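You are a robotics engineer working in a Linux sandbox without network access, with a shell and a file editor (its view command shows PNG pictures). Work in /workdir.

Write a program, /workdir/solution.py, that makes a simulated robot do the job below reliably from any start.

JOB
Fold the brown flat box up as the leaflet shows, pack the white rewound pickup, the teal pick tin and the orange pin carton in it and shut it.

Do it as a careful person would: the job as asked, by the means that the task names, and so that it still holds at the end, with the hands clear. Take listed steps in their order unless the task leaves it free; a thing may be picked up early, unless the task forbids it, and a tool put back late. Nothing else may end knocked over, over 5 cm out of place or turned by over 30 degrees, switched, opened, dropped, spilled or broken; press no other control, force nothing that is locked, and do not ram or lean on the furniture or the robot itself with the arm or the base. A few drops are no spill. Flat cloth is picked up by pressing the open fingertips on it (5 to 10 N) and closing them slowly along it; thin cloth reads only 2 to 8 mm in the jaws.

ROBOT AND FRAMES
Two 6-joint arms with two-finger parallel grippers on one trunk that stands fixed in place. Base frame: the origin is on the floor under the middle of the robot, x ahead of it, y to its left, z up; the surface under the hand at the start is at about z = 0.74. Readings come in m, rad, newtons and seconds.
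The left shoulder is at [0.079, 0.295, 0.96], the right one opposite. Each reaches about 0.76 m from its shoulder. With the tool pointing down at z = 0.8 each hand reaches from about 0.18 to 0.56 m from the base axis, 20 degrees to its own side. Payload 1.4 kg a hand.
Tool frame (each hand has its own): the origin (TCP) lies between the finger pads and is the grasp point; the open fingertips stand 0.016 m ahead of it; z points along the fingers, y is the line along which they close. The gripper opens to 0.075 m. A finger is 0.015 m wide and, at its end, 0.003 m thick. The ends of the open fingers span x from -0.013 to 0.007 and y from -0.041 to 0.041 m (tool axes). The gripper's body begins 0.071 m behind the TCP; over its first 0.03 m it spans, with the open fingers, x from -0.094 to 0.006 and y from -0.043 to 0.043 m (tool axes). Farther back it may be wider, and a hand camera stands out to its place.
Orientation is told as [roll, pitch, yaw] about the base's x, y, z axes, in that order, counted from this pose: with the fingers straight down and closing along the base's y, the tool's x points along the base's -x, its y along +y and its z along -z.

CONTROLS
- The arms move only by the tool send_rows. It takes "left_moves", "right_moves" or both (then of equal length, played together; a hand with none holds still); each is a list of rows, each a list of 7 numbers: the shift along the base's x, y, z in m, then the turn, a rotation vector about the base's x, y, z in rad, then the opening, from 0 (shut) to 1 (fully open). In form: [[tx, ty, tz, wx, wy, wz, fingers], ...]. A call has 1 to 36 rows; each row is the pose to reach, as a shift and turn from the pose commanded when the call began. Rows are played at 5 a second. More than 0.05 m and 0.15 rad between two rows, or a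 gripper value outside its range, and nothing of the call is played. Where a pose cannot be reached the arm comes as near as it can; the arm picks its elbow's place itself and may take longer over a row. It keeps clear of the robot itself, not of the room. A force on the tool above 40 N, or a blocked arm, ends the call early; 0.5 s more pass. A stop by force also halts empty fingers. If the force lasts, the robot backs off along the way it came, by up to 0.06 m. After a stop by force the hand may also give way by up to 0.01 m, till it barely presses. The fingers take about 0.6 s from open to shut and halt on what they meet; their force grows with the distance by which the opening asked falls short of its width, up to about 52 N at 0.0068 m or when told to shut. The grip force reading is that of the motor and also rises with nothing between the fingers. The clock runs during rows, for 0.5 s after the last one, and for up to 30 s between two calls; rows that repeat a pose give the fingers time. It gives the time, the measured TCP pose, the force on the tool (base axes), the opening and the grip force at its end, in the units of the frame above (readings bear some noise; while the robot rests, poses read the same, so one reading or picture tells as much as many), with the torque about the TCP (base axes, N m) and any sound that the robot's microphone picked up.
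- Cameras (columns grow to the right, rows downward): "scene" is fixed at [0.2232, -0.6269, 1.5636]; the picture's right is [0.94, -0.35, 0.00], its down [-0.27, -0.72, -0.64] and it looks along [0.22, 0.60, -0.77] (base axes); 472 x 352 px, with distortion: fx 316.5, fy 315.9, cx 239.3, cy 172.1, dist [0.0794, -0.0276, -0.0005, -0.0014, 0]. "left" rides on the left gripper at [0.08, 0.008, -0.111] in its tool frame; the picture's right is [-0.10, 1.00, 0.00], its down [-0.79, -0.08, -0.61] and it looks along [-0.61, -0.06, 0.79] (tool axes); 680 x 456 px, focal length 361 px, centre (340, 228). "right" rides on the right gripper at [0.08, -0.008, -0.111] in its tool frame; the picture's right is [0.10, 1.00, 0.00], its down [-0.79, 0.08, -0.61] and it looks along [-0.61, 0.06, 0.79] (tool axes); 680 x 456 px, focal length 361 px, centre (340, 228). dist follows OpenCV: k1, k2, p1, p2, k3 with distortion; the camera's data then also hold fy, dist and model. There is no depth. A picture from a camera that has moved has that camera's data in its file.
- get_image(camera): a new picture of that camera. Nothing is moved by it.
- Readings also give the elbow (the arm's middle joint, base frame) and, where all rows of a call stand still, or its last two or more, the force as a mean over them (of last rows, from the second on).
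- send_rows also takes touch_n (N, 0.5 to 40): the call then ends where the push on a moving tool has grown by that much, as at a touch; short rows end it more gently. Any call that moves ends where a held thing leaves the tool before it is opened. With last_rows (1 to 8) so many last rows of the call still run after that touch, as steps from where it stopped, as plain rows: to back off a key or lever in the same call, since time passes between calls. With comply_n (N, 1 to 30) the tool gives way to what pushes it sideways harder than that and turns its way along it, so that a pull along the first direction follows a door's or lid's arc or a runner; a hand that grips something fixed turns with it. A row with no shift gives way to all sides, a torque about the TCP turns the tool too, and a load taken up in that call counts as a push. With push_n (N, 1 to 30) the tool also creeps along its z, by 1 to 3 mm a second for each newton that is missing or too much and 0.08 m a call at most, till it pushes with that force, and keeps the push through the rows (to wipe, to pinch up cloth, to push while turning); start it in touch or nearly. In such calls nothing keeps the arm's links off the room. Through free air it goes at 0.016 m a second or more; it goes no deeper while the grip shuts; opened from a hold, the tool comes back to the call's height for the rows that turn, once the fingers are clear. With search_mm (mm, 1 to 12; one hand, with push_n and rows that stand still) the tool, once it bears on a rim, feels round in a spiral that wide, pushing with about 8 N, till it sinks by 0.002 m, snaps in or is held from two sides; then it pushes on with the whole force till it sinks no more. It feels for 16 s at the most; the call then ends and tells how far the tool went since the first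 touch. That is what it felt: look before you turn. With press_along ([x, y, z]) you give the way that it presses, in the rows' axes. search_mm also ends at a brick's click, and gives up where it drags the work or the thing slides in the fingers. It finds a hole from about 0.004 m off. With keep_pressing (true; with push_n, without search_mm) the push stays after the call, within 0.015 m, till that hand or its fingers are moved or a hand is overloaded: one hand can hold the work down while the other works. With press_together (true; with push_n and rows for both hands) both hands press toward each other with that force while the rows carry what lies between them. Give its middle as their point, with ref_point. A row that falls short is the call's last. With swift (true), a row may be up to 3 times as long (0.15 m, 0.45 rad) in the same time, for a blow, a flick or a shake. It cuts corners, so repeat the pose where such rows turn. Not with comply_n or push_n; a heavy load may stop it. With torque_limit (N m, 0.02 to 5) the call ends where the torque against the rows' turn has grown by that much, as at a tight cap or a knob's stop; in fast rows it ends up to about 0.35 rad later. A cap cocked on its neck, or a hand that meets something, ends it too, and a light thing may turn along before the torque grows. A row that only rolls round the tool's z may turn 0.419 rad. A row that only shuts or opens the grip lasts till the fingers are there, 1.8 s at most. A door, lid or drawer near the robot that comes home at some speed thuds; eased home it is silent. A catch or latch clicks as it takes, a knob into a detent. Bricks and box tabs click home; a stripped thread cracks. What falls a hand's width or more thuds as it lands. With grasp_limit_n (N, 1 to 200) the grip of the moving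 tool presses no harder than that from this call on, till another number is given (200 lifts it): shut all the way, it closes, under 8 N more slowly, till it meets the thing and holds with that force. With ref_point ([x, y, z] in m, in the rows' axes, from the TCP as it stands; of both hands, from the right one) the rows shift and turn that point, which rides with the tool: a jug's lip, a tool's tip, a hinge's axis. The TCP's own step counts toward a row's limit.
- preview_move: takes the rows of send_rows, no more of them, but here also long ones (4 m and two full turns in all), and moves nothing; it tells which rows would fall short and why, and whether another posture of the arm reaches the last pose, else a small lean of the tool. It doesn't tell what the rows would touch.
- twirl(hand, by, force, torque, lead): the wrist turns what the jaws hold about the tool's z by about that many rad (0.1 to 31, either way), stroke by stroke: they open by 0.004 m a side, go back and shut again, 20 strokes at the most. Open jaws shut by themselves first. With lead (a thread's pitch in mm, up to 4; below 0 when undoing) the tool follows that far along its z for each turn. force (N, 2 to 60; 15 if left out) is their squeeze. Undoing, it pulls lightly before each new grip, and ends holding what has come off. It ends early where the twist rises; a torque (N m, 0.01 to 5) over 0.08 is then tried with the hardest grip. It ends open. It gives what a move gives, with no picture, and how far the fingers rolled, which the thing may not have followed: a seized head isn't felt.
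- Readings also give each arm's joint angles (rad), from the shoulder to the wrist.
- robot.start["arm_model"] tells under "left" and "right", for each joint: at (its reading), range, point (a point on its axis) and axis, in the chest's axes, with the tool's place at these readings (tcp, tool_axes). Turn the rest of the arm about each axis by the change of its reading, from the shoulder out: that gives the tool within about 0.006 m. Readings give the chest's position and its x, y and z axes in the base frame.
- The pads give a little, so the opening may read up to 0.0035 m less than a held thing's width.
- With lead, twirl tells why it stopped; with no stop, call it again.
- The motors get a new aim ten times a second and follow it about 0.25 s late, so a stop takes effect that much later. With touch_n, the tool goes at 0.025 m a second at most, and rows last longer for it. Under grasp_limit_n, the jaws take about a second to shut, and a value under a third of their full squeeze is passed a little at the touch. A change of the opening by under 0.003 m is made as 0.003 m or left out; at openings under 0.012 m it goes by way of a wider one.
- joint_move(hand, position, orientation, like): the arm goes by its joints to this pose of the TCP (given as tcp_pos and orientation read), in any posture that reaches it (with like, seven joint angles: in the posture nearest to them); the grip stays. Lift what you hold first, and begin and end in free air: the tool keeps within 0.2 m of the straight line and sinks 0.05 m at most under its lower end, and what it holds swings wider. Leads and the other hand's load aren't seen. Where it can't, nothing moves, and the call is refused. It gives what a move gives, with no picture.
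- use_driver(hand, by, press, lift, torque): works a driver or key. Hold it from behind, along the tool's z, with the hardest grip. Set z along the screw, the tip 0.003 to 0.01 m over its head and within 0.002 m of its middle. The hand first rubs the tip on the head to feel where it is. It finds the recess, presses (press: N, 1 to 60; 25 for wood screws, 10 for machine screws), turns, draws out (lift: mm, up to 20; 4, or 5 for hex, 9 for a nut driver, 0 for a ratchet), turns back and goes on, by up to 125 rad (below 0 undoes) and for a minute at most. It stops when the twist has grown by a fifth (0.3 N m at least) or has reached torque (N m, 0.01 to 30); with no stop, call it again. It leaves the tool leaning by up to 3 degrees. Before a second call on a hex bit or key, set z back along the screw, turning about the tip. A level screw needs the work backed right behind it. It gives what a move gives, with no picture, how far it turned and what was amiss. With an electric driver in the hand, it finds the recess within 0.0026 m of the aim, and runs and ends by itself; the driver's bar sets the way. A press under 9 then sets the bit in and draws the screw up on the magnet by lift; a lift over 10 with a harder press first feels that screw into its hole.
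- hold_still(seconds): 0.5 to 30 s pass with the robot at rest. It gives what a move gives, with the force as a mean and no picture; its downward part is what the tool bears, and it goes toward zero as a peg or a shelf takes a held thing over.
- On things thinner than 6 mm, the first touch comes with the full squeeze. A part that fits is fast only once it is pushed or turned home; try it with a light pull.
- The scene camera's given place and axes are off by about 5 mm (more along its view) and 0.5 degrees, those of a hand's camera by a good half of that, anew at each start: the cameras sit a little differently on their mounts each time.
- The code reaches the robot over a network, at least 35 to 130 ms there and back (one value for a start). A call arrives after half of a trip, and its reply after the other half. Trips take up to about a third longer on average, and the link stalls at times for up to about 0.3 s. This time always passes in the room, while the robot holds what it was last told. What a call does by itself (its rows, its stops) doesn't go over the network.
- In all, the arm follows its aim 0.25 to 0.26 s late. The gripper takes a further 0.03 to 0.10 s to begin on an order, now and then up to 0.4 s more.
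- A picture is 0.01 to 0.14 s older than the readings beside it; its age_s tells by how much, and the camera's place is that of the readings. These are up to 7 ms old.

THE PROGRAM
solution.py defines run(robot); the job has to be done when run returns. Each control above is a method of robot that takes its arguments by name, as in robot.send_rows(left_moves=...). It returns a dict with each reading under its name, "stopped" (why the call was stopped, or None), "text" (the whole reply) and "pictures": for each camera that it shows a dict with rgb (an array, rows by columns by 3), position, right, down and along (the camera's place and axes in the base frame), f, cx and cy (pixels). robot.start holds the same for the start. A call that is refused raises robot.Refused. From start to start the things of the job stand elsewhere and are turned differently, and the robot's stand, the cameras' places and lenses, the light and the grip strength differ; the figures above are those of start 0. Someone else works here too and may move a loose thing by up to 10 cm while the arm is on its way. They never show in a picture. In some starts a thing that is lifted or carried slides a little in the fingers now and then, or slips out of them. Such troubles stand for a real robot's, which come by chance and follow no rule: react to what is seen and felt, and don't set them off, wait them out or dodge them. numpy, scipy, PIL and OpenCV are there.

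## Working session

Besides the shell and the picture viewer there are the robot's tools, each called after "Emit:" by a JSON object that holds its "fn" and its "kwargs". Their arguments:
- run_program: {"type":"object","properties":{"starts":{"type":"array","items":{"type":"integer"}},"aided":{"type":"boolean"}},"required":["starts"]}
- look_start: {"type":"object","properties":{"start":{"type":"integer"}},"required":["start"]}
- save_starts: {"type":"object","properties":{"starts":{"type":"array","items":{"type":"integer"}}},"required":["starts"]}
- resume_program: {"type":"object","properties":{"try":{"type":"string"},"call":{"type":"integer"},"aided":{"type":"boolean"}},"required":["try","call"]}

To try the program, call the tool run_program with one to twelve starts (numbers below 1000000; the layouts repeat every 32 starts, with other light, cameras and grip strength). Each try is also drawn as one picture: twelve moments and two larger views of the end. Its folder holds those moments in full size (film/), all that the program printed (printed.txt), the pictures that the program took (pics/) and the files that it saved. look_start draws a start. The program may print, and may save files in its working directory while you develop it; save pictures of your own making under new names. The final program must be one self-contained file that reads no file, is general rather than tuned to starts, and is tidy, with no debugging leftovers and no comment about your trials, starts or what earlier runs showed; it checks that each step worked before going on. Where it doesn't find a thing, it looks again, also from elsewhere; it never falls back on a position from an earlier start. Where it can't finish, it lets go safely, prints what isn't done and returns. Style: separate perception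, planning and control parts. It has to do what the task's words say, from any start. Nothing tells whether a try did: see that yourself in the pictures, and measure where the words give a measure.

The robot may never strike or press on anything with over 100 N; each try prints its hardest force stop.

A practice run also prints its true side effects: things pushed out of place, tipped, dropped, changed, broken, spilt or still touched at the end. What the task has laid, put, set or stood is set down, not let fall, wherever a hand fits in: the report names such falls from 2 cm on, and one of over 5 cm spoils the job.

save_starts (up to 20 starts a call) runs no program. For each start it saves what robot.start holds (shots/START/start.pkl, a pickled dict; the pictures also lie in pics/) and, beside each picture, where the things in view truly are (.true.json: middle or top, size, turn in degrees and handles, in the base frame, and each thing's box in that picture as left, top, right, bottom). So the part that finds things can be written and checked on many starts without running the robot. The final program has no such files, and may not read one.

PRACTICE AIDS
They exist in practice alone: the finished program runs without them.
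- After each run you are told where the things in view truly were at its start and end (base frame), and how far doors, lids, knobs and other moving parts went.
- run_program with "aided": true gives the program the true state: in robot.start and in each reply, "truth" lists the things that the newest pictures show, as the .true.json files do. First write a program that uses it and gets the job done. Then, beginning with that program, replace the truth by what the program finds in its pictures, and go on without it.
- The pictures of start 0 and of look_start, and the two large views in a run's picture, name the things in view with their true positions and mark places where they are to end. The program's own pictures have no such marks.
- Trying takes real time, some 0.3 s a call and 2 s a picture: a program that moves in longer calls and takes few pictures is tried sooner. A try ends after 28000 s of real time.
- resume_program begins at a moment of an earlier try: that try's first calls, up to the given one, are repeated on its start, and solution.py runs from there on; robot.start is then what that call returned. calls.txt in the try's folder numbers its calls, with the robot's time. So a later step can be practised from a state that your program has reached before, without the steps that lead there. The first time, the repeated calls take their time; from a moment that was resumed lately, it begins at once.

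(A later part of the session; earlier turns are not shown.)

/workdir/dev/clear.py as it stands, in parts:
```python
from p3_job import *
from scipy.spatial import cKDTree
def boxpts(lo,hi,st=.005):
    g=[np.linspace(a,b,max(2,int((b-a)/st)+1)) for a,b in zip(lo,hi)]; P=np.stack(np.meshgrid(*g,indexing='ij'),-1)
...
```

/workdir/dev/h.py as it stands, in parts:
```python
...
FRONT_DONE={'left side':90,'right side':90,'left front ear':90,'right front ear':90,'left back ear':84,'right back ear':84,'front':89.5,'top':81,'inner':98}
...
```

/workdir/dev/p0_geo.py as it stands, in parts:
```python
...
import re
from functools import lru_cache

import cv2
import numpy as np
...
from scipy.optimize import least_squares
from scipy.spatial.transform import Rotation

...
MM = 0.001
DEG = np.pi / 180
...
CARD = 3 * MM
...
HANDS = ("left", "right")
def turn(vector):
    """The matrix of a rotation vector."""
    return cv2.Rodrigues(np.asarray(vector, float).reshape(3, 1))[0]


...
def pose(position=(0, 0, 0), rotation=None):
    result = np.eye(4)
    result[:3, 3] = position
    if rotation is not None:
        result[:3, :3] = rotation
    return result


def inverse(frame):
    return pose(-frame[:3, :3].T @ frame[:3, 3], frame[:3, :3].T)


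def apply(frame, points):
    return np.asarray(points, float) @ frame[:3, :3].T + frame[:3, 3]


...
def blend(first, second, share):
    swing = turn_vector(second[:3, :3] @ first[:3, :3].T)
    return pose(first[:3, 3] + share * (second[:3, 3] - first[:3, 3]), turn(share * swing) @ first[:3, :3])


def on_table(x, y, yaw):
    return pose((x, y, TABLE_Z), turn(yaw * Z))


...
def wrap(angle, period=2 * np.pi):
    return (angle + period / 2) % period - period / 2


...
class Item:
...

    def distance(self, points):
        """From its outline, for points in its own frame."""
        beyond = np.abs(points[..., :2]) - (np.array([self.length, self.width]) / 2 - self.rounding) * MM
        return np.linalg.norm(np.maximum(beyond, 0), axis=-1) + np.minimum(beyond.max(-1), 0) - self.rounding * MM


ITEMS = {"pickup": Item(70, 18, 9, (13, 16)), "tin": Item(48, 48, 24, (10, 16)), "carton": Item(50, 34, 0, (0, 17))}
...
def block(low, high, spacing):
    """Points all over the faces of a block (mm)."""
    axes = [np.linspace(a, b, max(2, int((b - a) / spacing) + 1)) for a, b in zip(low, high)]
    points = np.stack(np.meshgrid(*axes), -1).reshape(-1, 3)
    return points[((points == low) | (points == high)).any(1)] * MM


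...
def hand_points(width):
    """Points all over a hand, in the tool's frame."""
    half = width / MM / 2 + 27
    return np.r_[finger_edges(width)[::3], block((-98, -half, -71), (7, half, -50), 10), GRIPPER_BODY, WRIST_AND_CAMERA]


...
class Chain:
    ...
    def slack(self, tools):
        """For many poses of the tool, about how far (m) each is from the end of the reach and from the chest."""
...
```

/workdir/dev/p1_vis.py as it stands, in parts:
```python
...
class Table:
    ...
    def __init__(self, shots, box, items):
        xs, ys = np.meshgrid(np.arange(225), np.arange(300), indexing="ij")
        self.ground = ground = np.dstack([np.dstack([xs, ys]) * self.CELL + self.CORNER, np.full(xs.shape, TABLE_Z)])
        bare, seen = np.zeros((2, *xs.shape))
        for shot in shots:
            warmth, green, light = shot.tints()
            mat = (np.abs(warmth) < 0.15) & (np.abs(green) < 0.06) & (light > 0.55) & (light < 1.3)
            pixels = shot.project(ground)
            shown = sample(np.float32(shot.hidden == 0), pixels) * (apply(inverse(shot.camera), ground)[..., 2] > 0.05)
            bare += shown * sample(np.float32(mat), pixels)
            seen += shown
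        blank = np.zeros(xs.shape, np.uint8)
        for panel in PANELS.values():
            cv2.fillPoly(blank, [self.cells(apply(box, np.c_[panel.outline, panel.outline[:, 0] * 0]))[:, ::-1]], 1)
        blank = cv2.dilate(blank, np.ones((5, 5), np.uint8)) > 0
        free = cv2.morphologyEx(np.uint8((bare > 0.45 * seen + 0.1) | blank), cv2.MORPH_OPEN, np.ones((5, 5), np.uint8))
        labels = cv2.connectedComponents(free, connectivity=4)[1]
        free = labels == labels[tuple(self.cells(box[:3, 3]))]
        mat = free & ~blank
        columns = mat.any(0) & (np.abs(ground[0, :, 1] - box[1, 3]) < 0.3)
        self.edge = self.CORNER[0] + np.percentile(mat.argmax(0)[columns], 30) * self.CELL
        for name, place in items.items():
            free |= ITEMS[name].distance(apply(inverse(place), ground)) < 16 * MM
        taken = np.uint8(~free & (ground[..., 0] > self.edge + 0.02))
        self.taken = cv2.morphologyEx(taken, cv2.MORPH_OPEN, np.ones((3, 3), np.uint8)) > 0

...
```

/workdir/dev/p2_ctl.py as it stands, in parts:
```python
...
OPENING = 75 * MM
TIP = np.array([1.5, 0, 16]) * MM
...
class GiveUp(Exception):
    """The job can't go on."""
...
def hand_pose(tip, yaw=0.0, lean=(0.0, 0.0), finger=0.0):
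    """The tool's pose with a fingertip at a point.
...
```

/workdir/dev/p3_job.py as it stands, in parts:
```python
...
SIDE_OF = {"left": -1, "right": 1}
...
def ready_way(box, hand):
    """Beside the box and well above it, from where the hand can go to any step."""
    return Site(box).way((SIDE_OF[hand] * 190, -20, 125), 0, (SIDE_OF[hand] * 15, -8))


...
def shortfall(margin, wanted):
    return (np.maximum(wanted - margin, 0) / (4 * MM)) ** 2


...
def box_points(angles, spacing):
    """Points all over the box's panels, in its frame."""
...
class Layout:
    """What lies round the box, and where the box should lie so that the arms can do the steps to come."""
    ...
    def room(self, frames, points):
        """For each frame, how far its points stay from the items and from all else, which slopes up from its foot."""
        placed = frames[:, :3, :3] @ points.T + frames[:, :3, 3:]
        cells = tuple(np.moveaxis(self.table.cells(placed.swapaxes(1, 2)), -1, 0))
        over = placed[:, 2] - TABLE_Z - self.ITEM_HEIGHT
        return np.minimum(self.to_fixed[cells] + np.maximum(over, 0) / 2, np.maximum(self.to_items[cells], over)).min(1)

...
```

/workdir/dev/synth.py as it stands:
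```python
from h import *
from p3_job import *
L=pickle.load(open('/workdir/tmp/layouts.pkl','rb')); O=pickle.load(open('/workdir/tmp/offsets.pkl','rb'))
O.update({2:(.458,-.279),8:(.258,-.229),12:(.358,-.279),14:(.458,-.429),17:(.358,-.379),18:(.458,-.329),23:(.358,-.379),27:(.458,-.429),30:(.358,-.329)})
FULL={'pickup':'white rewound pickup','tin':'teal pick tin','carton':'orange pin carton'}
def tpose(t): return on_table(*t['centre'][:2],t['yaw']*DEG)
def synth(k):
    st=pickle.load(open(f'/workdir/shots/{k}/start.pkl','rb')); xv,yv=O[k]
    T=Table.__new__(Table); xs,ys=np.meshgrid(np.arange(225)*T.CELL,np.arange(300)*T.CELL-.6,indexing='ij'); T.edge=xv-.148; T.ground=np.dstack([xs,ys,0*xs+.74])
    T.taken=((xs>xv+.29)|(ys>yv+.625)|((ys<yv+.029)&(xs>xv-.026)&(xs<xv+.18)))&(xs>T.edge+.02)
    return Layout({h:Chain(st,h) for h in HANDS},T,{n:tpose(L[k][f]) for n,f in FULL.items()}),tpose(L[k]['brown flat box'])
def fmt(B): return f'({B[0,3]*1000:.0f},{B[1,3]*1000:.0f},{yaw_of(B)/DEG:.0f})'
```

```bash
cd /workdir; python3 - <<'E'
s=open('dev/p3_job.py').read()
s=s.rstrip()+'''


class Packing:
    """How a hand takes an item from where it lies to its own place in the box."""

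    PLACES = {"carton": (-12, 5), "tin": (46, 4), "pickup": (-56, 6)}
    TIP_HEIGHT = 4 * MM
    PICK_PLAY, PUT_PLAY = 26 * MM, 8 * MM

    def __init__(self, layout, box, angles, name, packed):
        self.layout, self.box, self.name, self.item = layout, box, name, ITEMS[name]
        walls = box_points(angles, 3)
        others = [apply(place, ITEMS[other].surface()) for other, place in packed.items()]
        self.obstacles = cKDTree(np.concatenate([apply(box, walls[walls[:, 2] > 2 * CARD])] + others))
        self.slot = box @ pose((*np.array(self.PLACES[name]) * MM, CARD), turn(90 * DEG * Z))

    def grasps(self):
        """The ways to hold the item: how awkward each is, the opening, and the tool's poses that are alike."""
        round_item = self.item.length == self.item.width
        for across, width in [(0, self.item.width)] + [(90, self.item.length)] * (self.name == "carton"):
            for lean, cant in product((0, 10, 18, 26, 35, -10), (0, -7, 7)):
                tool = hand_pose(self.TIP_HEIGHT * Z, 0.0, (-lean * DEG, cant * DEG))
                turns = np.arange(across, 360, 20 if round_item else 180) * DEG
                yield ((lean / 20) ** 2 + (cant / 4) ** 2 + across / 90, width * MM,
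                       np.array([pose(rotation=turn(angle * Z)) @ tool for angle in turns]))

    def clearance(self, tools, points):
        placed = (tools[:, :3, :3] @ points.T + tools[:, :3, 3:]).swapaxes(1, 2)
        gaps = self.obstacles.query(placed, distance_upper_bound=20 * MM)[0].min(1) - CARD / 2
        return np.minimum(gaps, self.layout.room(tools, points))

    def pose_costs(self, hand, tools, width, wanted):
        chain = self.layout.chains[hand]
        costs = shortfall(np.minimum(chain.slack(tools), chain.slack(pose(60 * MM * Z) @ tools)), 12 * MM)
        reached = costs < 10
        points = hand_points(width)
        costs[reached] += 3 * shortfall(np.minimum(*(self.clearance(pose(height * MM * Z) @ tools[reached], points)
                                                     for height in (0, 45))), wanted)
        rest = ready_way(self.box, hand).pose[:3, 0]
        return np.where(reached, costs + 0.5 * (1 - tools[:, :3, 0] @ rest), np.inf)

    def route(self, hand, pick, put, width):
        """The lowest way from pick to put that is clear, or None."""
        side = SIDE_OF[hand]
        beside = apply(self.box, np.array([side * 175, -10, 0]) * MM)
        load = apply(inverse(put) @ self.slot, self.item.surface())
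        points = np.r_[hand_points(width), load]
        for (low, high), turned in product(((28, 58), (60, 60), (125, 125)), (0.5, 0.0, 1.0)):
            via = blend(pick, put, turned)
            via[:3, 3] += beside + (self.TIP_HEIGHT + high * MM) * Z - apply(via, TIP)
            poses = [pose(low * MM * Z) @ pick, via, pose((high * MM - CARD) * Z) @ put]
            tools = np.array([blend(a, b, share) for a, b in zip(poses, poses[1:]) for share in np.linspace(0, 1, 10)])
            if self.layout.chains[hand].slack(tools).min() > 0 and self.clearance(tools, points).min() > 6 * MM:
                return poses
        return None

    def plan(self, place):
        """The hand, the opening, the tool's poses at both ends and the route between them."""
        options = []
        for hand, (bother, width, tools) in product(HANDS, self.grasps()):
            picks, puts = place @ tools, self.slot @ tools
            pick_costs = self.pose_costs(hand, picks, min(width + self.PICK_PLAY, OPENING), 8 * MM)
            if np.isfinite(pick_costs).any():
                put_costs = self.pose_costs(hand, puts, width + self.PUT_PLAY, 7 * MM)
                options += [(bother + pick_costs[i] + put_costs[k], hand, width, picks[i], puts[k])
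                            for i in pick_costs.argsort()[:2] for k in put_costs.argsort()[:2]]
        for cost, hand, width, pick, put in sorted(options, key=lambda option: option[0])[:25]:
            route = self.route(hand, pick, put, width) if cost < 40 else None
            if route:
                self.cost = cost  # DEV
                return hand, width, pick, put, route
        raise GiveUp(f"no hand can take the {self.name} from where it lies")
'''
open('dev/p3_job.py','w').write(s)
s=open('dev/p0_geo.py').read()
s=s.replace('import lru_cache\n','import lru_cache\nfrom itertools import product\n').replace('from scipy.spatial.transform','from scipy.spatial import cKDTree\nfrom scipy.spatial.transform')
s=s.replace('''    def distance(self, points):''','''    def surface(self):
        points = block((-self.length / 2, -self.width / 2, 0), (self.length / 2, self.width / 2, 17), 4)
        return points[self.distance(points) < 0.5 * MM]

    def distance(self, points):''')
open('dev/p0_geo.py','w').write(s)
E
cat > tmp/pk.py <<'E'
import sys; sys.path.insert(0,'/workdir/dev')
from synth import *
import re
P={}
for l in open('tmp/a.txt').readlines()+open('tmp/b.txt').readlines():
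    m=re.findall(r'\((-?\d+),(-?\d+),(-?\d+)\)',l)[-1]; P[int(l[:2])]=on_table(int(m[0])*MM,int(m[1])*MM,int(m[2])*DEG)
A={**FRONT_DONE,'left wing':101,'right wing':93,'back':41,'lid':0,'flap':68}
def desc(B,T):
    T=inverse(B)@T; return f'h{wrap(np.arctan2(-T[1,0],-T[0,0])-np.pi/2)/DEG:.0f}'
for k in map(int,sys.argv[1:]):
    if k not in P: continue
    lay,_=synth(k); B=P[k]; items={n:tpose(L[k][f]) for n,f in FULL.items()}; packed={}; s=f'{k:2d}'; t0=time.time()
    for n in Packing.PLACES:
        pl=items.pop(n); pk=Packing(Layout(lay.chains,lay.table,items),B,A,n,packed)
        try:
            h,w,pick,put,route=pk.plan(pl); s+=f' | {n} {h[0]} w{w*1000:.0f} c{pk.cost:.1f} lean{np.arccos(-pick[2,2])/DEG:.0f} {desc(B,pick)}>{desc(B,put)} z{(route[0][2,3]-pick[2,3])*1000:.0f}'
        except GiveUp as e: s+=f' | {n} FAIL'
        packed[n]=pk.slot
    print(s,f'{time.time()-t0:.0f}s',flush=True)
E
export OMP_NUM_THREADS=1 OPENBLAS_NUM_THREADS=1; (timeout 250 python3 tmp/pk.py $(seq 0 15) > tmp/c.txt &  timeout 250 python3 tmp/pk.py $(seq 16 31) > tmp/d.txt; wait); cat tmp/c.txt tmp/d.txt
```

```text
 0 | carton r w34 c0.8 lean18 h-16>h0 z28 | tin r w48 c4.8 lean35 h25>h0 z28 | pickup l w18 c0.4 lean10 h48>h0 z28 1s
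 2 | carton r w34 c0.3 lean10 h19>h0 z28 | tin r w48 c8.7 lean35 h28>h0 z28 | pickup l w18 c0.3 lean10 h17>h0 z28 1s
 3 | carton r w34 c0.3 lean0 h69>h0 z28 | tin r w48 c0.9 lean18 h1>h0 z28 | pickup l w18 c10.8 lean12 h-46>h-1 z28 1s
 4 | carton r w34 c1.3 lean18 h70>h0 z28 | tin r w48 c0.3 lean10 h-5>h0 z28 | pickup l w18 c0.3 lean10 h-23>h0 z28 1s
 5 | carton r w34 c0.9 lean0 h88>h0 z28 | tin r w48 c0.3 lean10 h-2>h0 z28 | pickup l w18 c1.0 lean18 h44>h0 z28 1s
 6 | carton r w34 c0.1 lean0 h40>h0 z28 | tin r w48 c0.3 lean10 h7>h0 z28 | pickup l w18 c0.3 lean10 h-17>h0 z28 1s
 7 | carton l w34 c0.1 lean0 h34>h0 z60 | tin r w48 c4.4 lean35 h5>h0 z28 | pickup l w18 c0.3 lean10 h-31>h0 z28 1s
 8 | carton r w34 c0.1 lean0 h-38>h0 z28 | tin l w48 c0.3 lean10 h5>h0 z60 | pickup l w18 c2.5 lean10 h-48>h0 z28 2s
 9 | carton r w34 c0.3 lean10 h22>h0 z28 | tin r w48 c4.4 lean35 h1>h0 z28 | pickup l w18 c3.9 lean12 h-35>h-1 z28 1s
10 | carton r w34 c0.6 lean10 h-69>h0 z28 | tin r w48 c0.3 lean10 h4>h0 z28 | pickup l w18 c4.0 lean12 h-49>h-1 z28 1s
11 | carton l w34 c0.3 lean10 h14>h0 z60 | tin r w48 c4.4 lean35 h20>h0 z28 | pickup l w18 c12.5 lean7 h-65>h0 z28 1s
12 | carton r w34 c0.5 lean10 h61>h0 z28 | tin r w48 c0.3 lean0 h4>h60 z28 | pickup l w18 c1.0 lean18 h52>h0 z28 1s
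13 | carton r w34 c1.9 lean26 h-47>h0 z28 | tin r w48 c0.3 lean10 h-3>h0 z28 | pickup l w18 c2.0 lean26 h70>h0 z28 2s
15 | carton r w34 c0.5 lean10 h58>h0 z28 | tin r w48 c0.9 lean18 h-5>h0 z28 | pickup l w18 c10.5 lean10 h-65>h0 z28 1s
16 | carton r w34 c0.0 lean0 h21>h0 z28 | tin r w48 c0.3 lean10 h-9>h0 z28 | pickup l w18 c4.5 lean19 h-24>h-1 z28 1s
17 | carton r w34 c0.3 lean0 h-70>h0 z28 | tin r w48 c0.3 lean10 h6>h0 z28 | pickup FAIL 1s
18 | carton r w34 c0.3 lean10 h-12>h0 z28 | tin r w48 c0.3 lean10 h-11>h0 z28 | pickup l w18 c4.5 lean19 h-23>h-1 z28 1s
19 | carton r w34 c0.8 lean18 h-3>h0 z28 | tin r w48 c0.5 lean10 h48>h0 z28 | pickup l w18 c0.3 lean10 h-5>h0 z28 1s
20 | carton r w34 c0.9 lean10 h103>h0 z28 | tin r w48 c0.3 lean10 h3>h0 z28 | pickup l w18 c0.3 lean10 h-7>h0 z28 2s
21 | carton r w34 c0.8 lean18 h12>h0 z28 | tin r w48 c1.8 lean26 h6>h0 z28 | pickup l w18 c0.3 lean10 h15>h0 z28 1s
22 | carton r w34 c0.1 lean0 h36>h0 z28 | tin r w48 c0.3 lean10 h-3>h0 z28 | pickup FAIL 1s
23 | carton r w34 c0.4 lean10 h-41>h0 z28 | tin r w48 c0.3 lean10 h7>h0 z28 | pickup l w18 c0.3 lean10 h21>h0 z28 1s
24 | carton l w34 c0.1 lean0 h-27>h0 z60 | tin r w48 c0.3 lean10 h0>h0 z28 | pickup l w18 c0.4 lean10 h-44>h0 z28 1s
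25 | carton r w34 c0.5 lean10 h-57>h0 z28 | tin r w48 c1.3 lean18 h15>h0 z28 | pickup l w18 c1.1 lean18 h63>h0 z28 1s
26 | carton r w50 c2.2 lean10 h3>h90 z28 | tin r w48 c0.3 lean10 h-3>h0 z28 | pickup l w18 c0.3 lean10 h15>h0 z28 2s
27 | carton r w34 c0.0 lean0 h6>h0 z28 | tin r w48 c7.0 lean35 h12>h0 z28 | pickup FAIL 1s
28 | carton r w34 c0.4 lean10 h-42>h0 z28 | tin r w48 c0.9 lean18 h7>h0 z28 | pickup l w18 c13.4 lean27 h-50>h-2 z60 1s
29 | carton r w50 c1.8 lean10 h-30>h90 z28 | tin r w48 c0.3 lean10 h4>h0 z28 | pickup l w18 c10.4 lean10 h-59>h0 z28 1s
30 | carton r w34 c0.0 lean0 h6>h0 z28 | tin r w48 c0.3 lean10 h6>h0 z28 | pickup l w18 c1.9 lean26 h55>h0 z28 1s
31 | carton r w34 c0.6 lean10 h-75>h0 z28 | tin r w48 c0.3 lean10 h4>h0 z28 | pickup l w18 c0.4 lean10 h54>h0 z28 1s
```

```bash
cd /workdir; python3 - <<'E'
s=open('dev/p1_vis.py').read()
s=s.replace('''        for name, place in items.items():
            free |=''','''        rows = mat.any(1) & (np.abs(ground[:, 0, 0] - self.edge - 0.2) < 0.15)
        left_edge = ground[0, -1, 1] - np.median(mat[:, ::-1].argmax(1)[rows]) * self.CELL
        free |= np.abs(ground[..., 1] - left_edge - 0.035) < 0.05
        for name, place in items.items():
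            free |=''')
open('dev/p1_vis.py','w').write(s)
E
sed -i 's/(ys>yv+.625)/(ys>yv+.625+.085)/' dev/synth.py
export OMP_NUM_THREADS=1 OPENBLAS_NUM_THREADS=1; python3 tmp/pk.py 2 3 11 15 17 22 27 28 29 | sed 's/carton.*| tin/tin/'
```

```text
 2 | tin r w48 c8.7 lean35 h28>h0 z28 | pickup l w18 c0.3 lean10 h17>h0 z28 1s
 3 | tin r w48 c0.9 lean18 h1>h0 z28 | pickup l w18 c0.4 lean10 h-45>h0 z28 1s
11 | tin r w48 c4.4 lean35 h20>h0 z28 | pickup l w18 c0.5 lean10 h-65>h0 z28 1s
15 | tin r w48 c0.9 lean18 h-5>h0 z28 | pickup l w18 c0.5 lean10 h-65>h0 z28 1s
17 | tin r w48 c0.3 lean10 h6>h0 z28 | pickup l w18 c0.3 lean10 h26>h0 z28 1s
22 | tin r w48 c0.3 lean10 h-3>h0 z28 | pickup l w18 c1.9 lean26 h-56>h0 z28 1s
27 | tin r w48 c7.0 lean35 h12>h0 z28 | pickup l w18 c0.3 lean10 h22>h0 z28 1s
28 | tin r w48 c0.9 lean18 h7>h0 z28 | pickup l w18 c3.3 lean35 h-48>h0 z28 1s
29 | tin r w48 c0.3 lean10 h4>h0 z28 | pickup l w18 c0.5 lean10 h-59>h0 z28 1s
```

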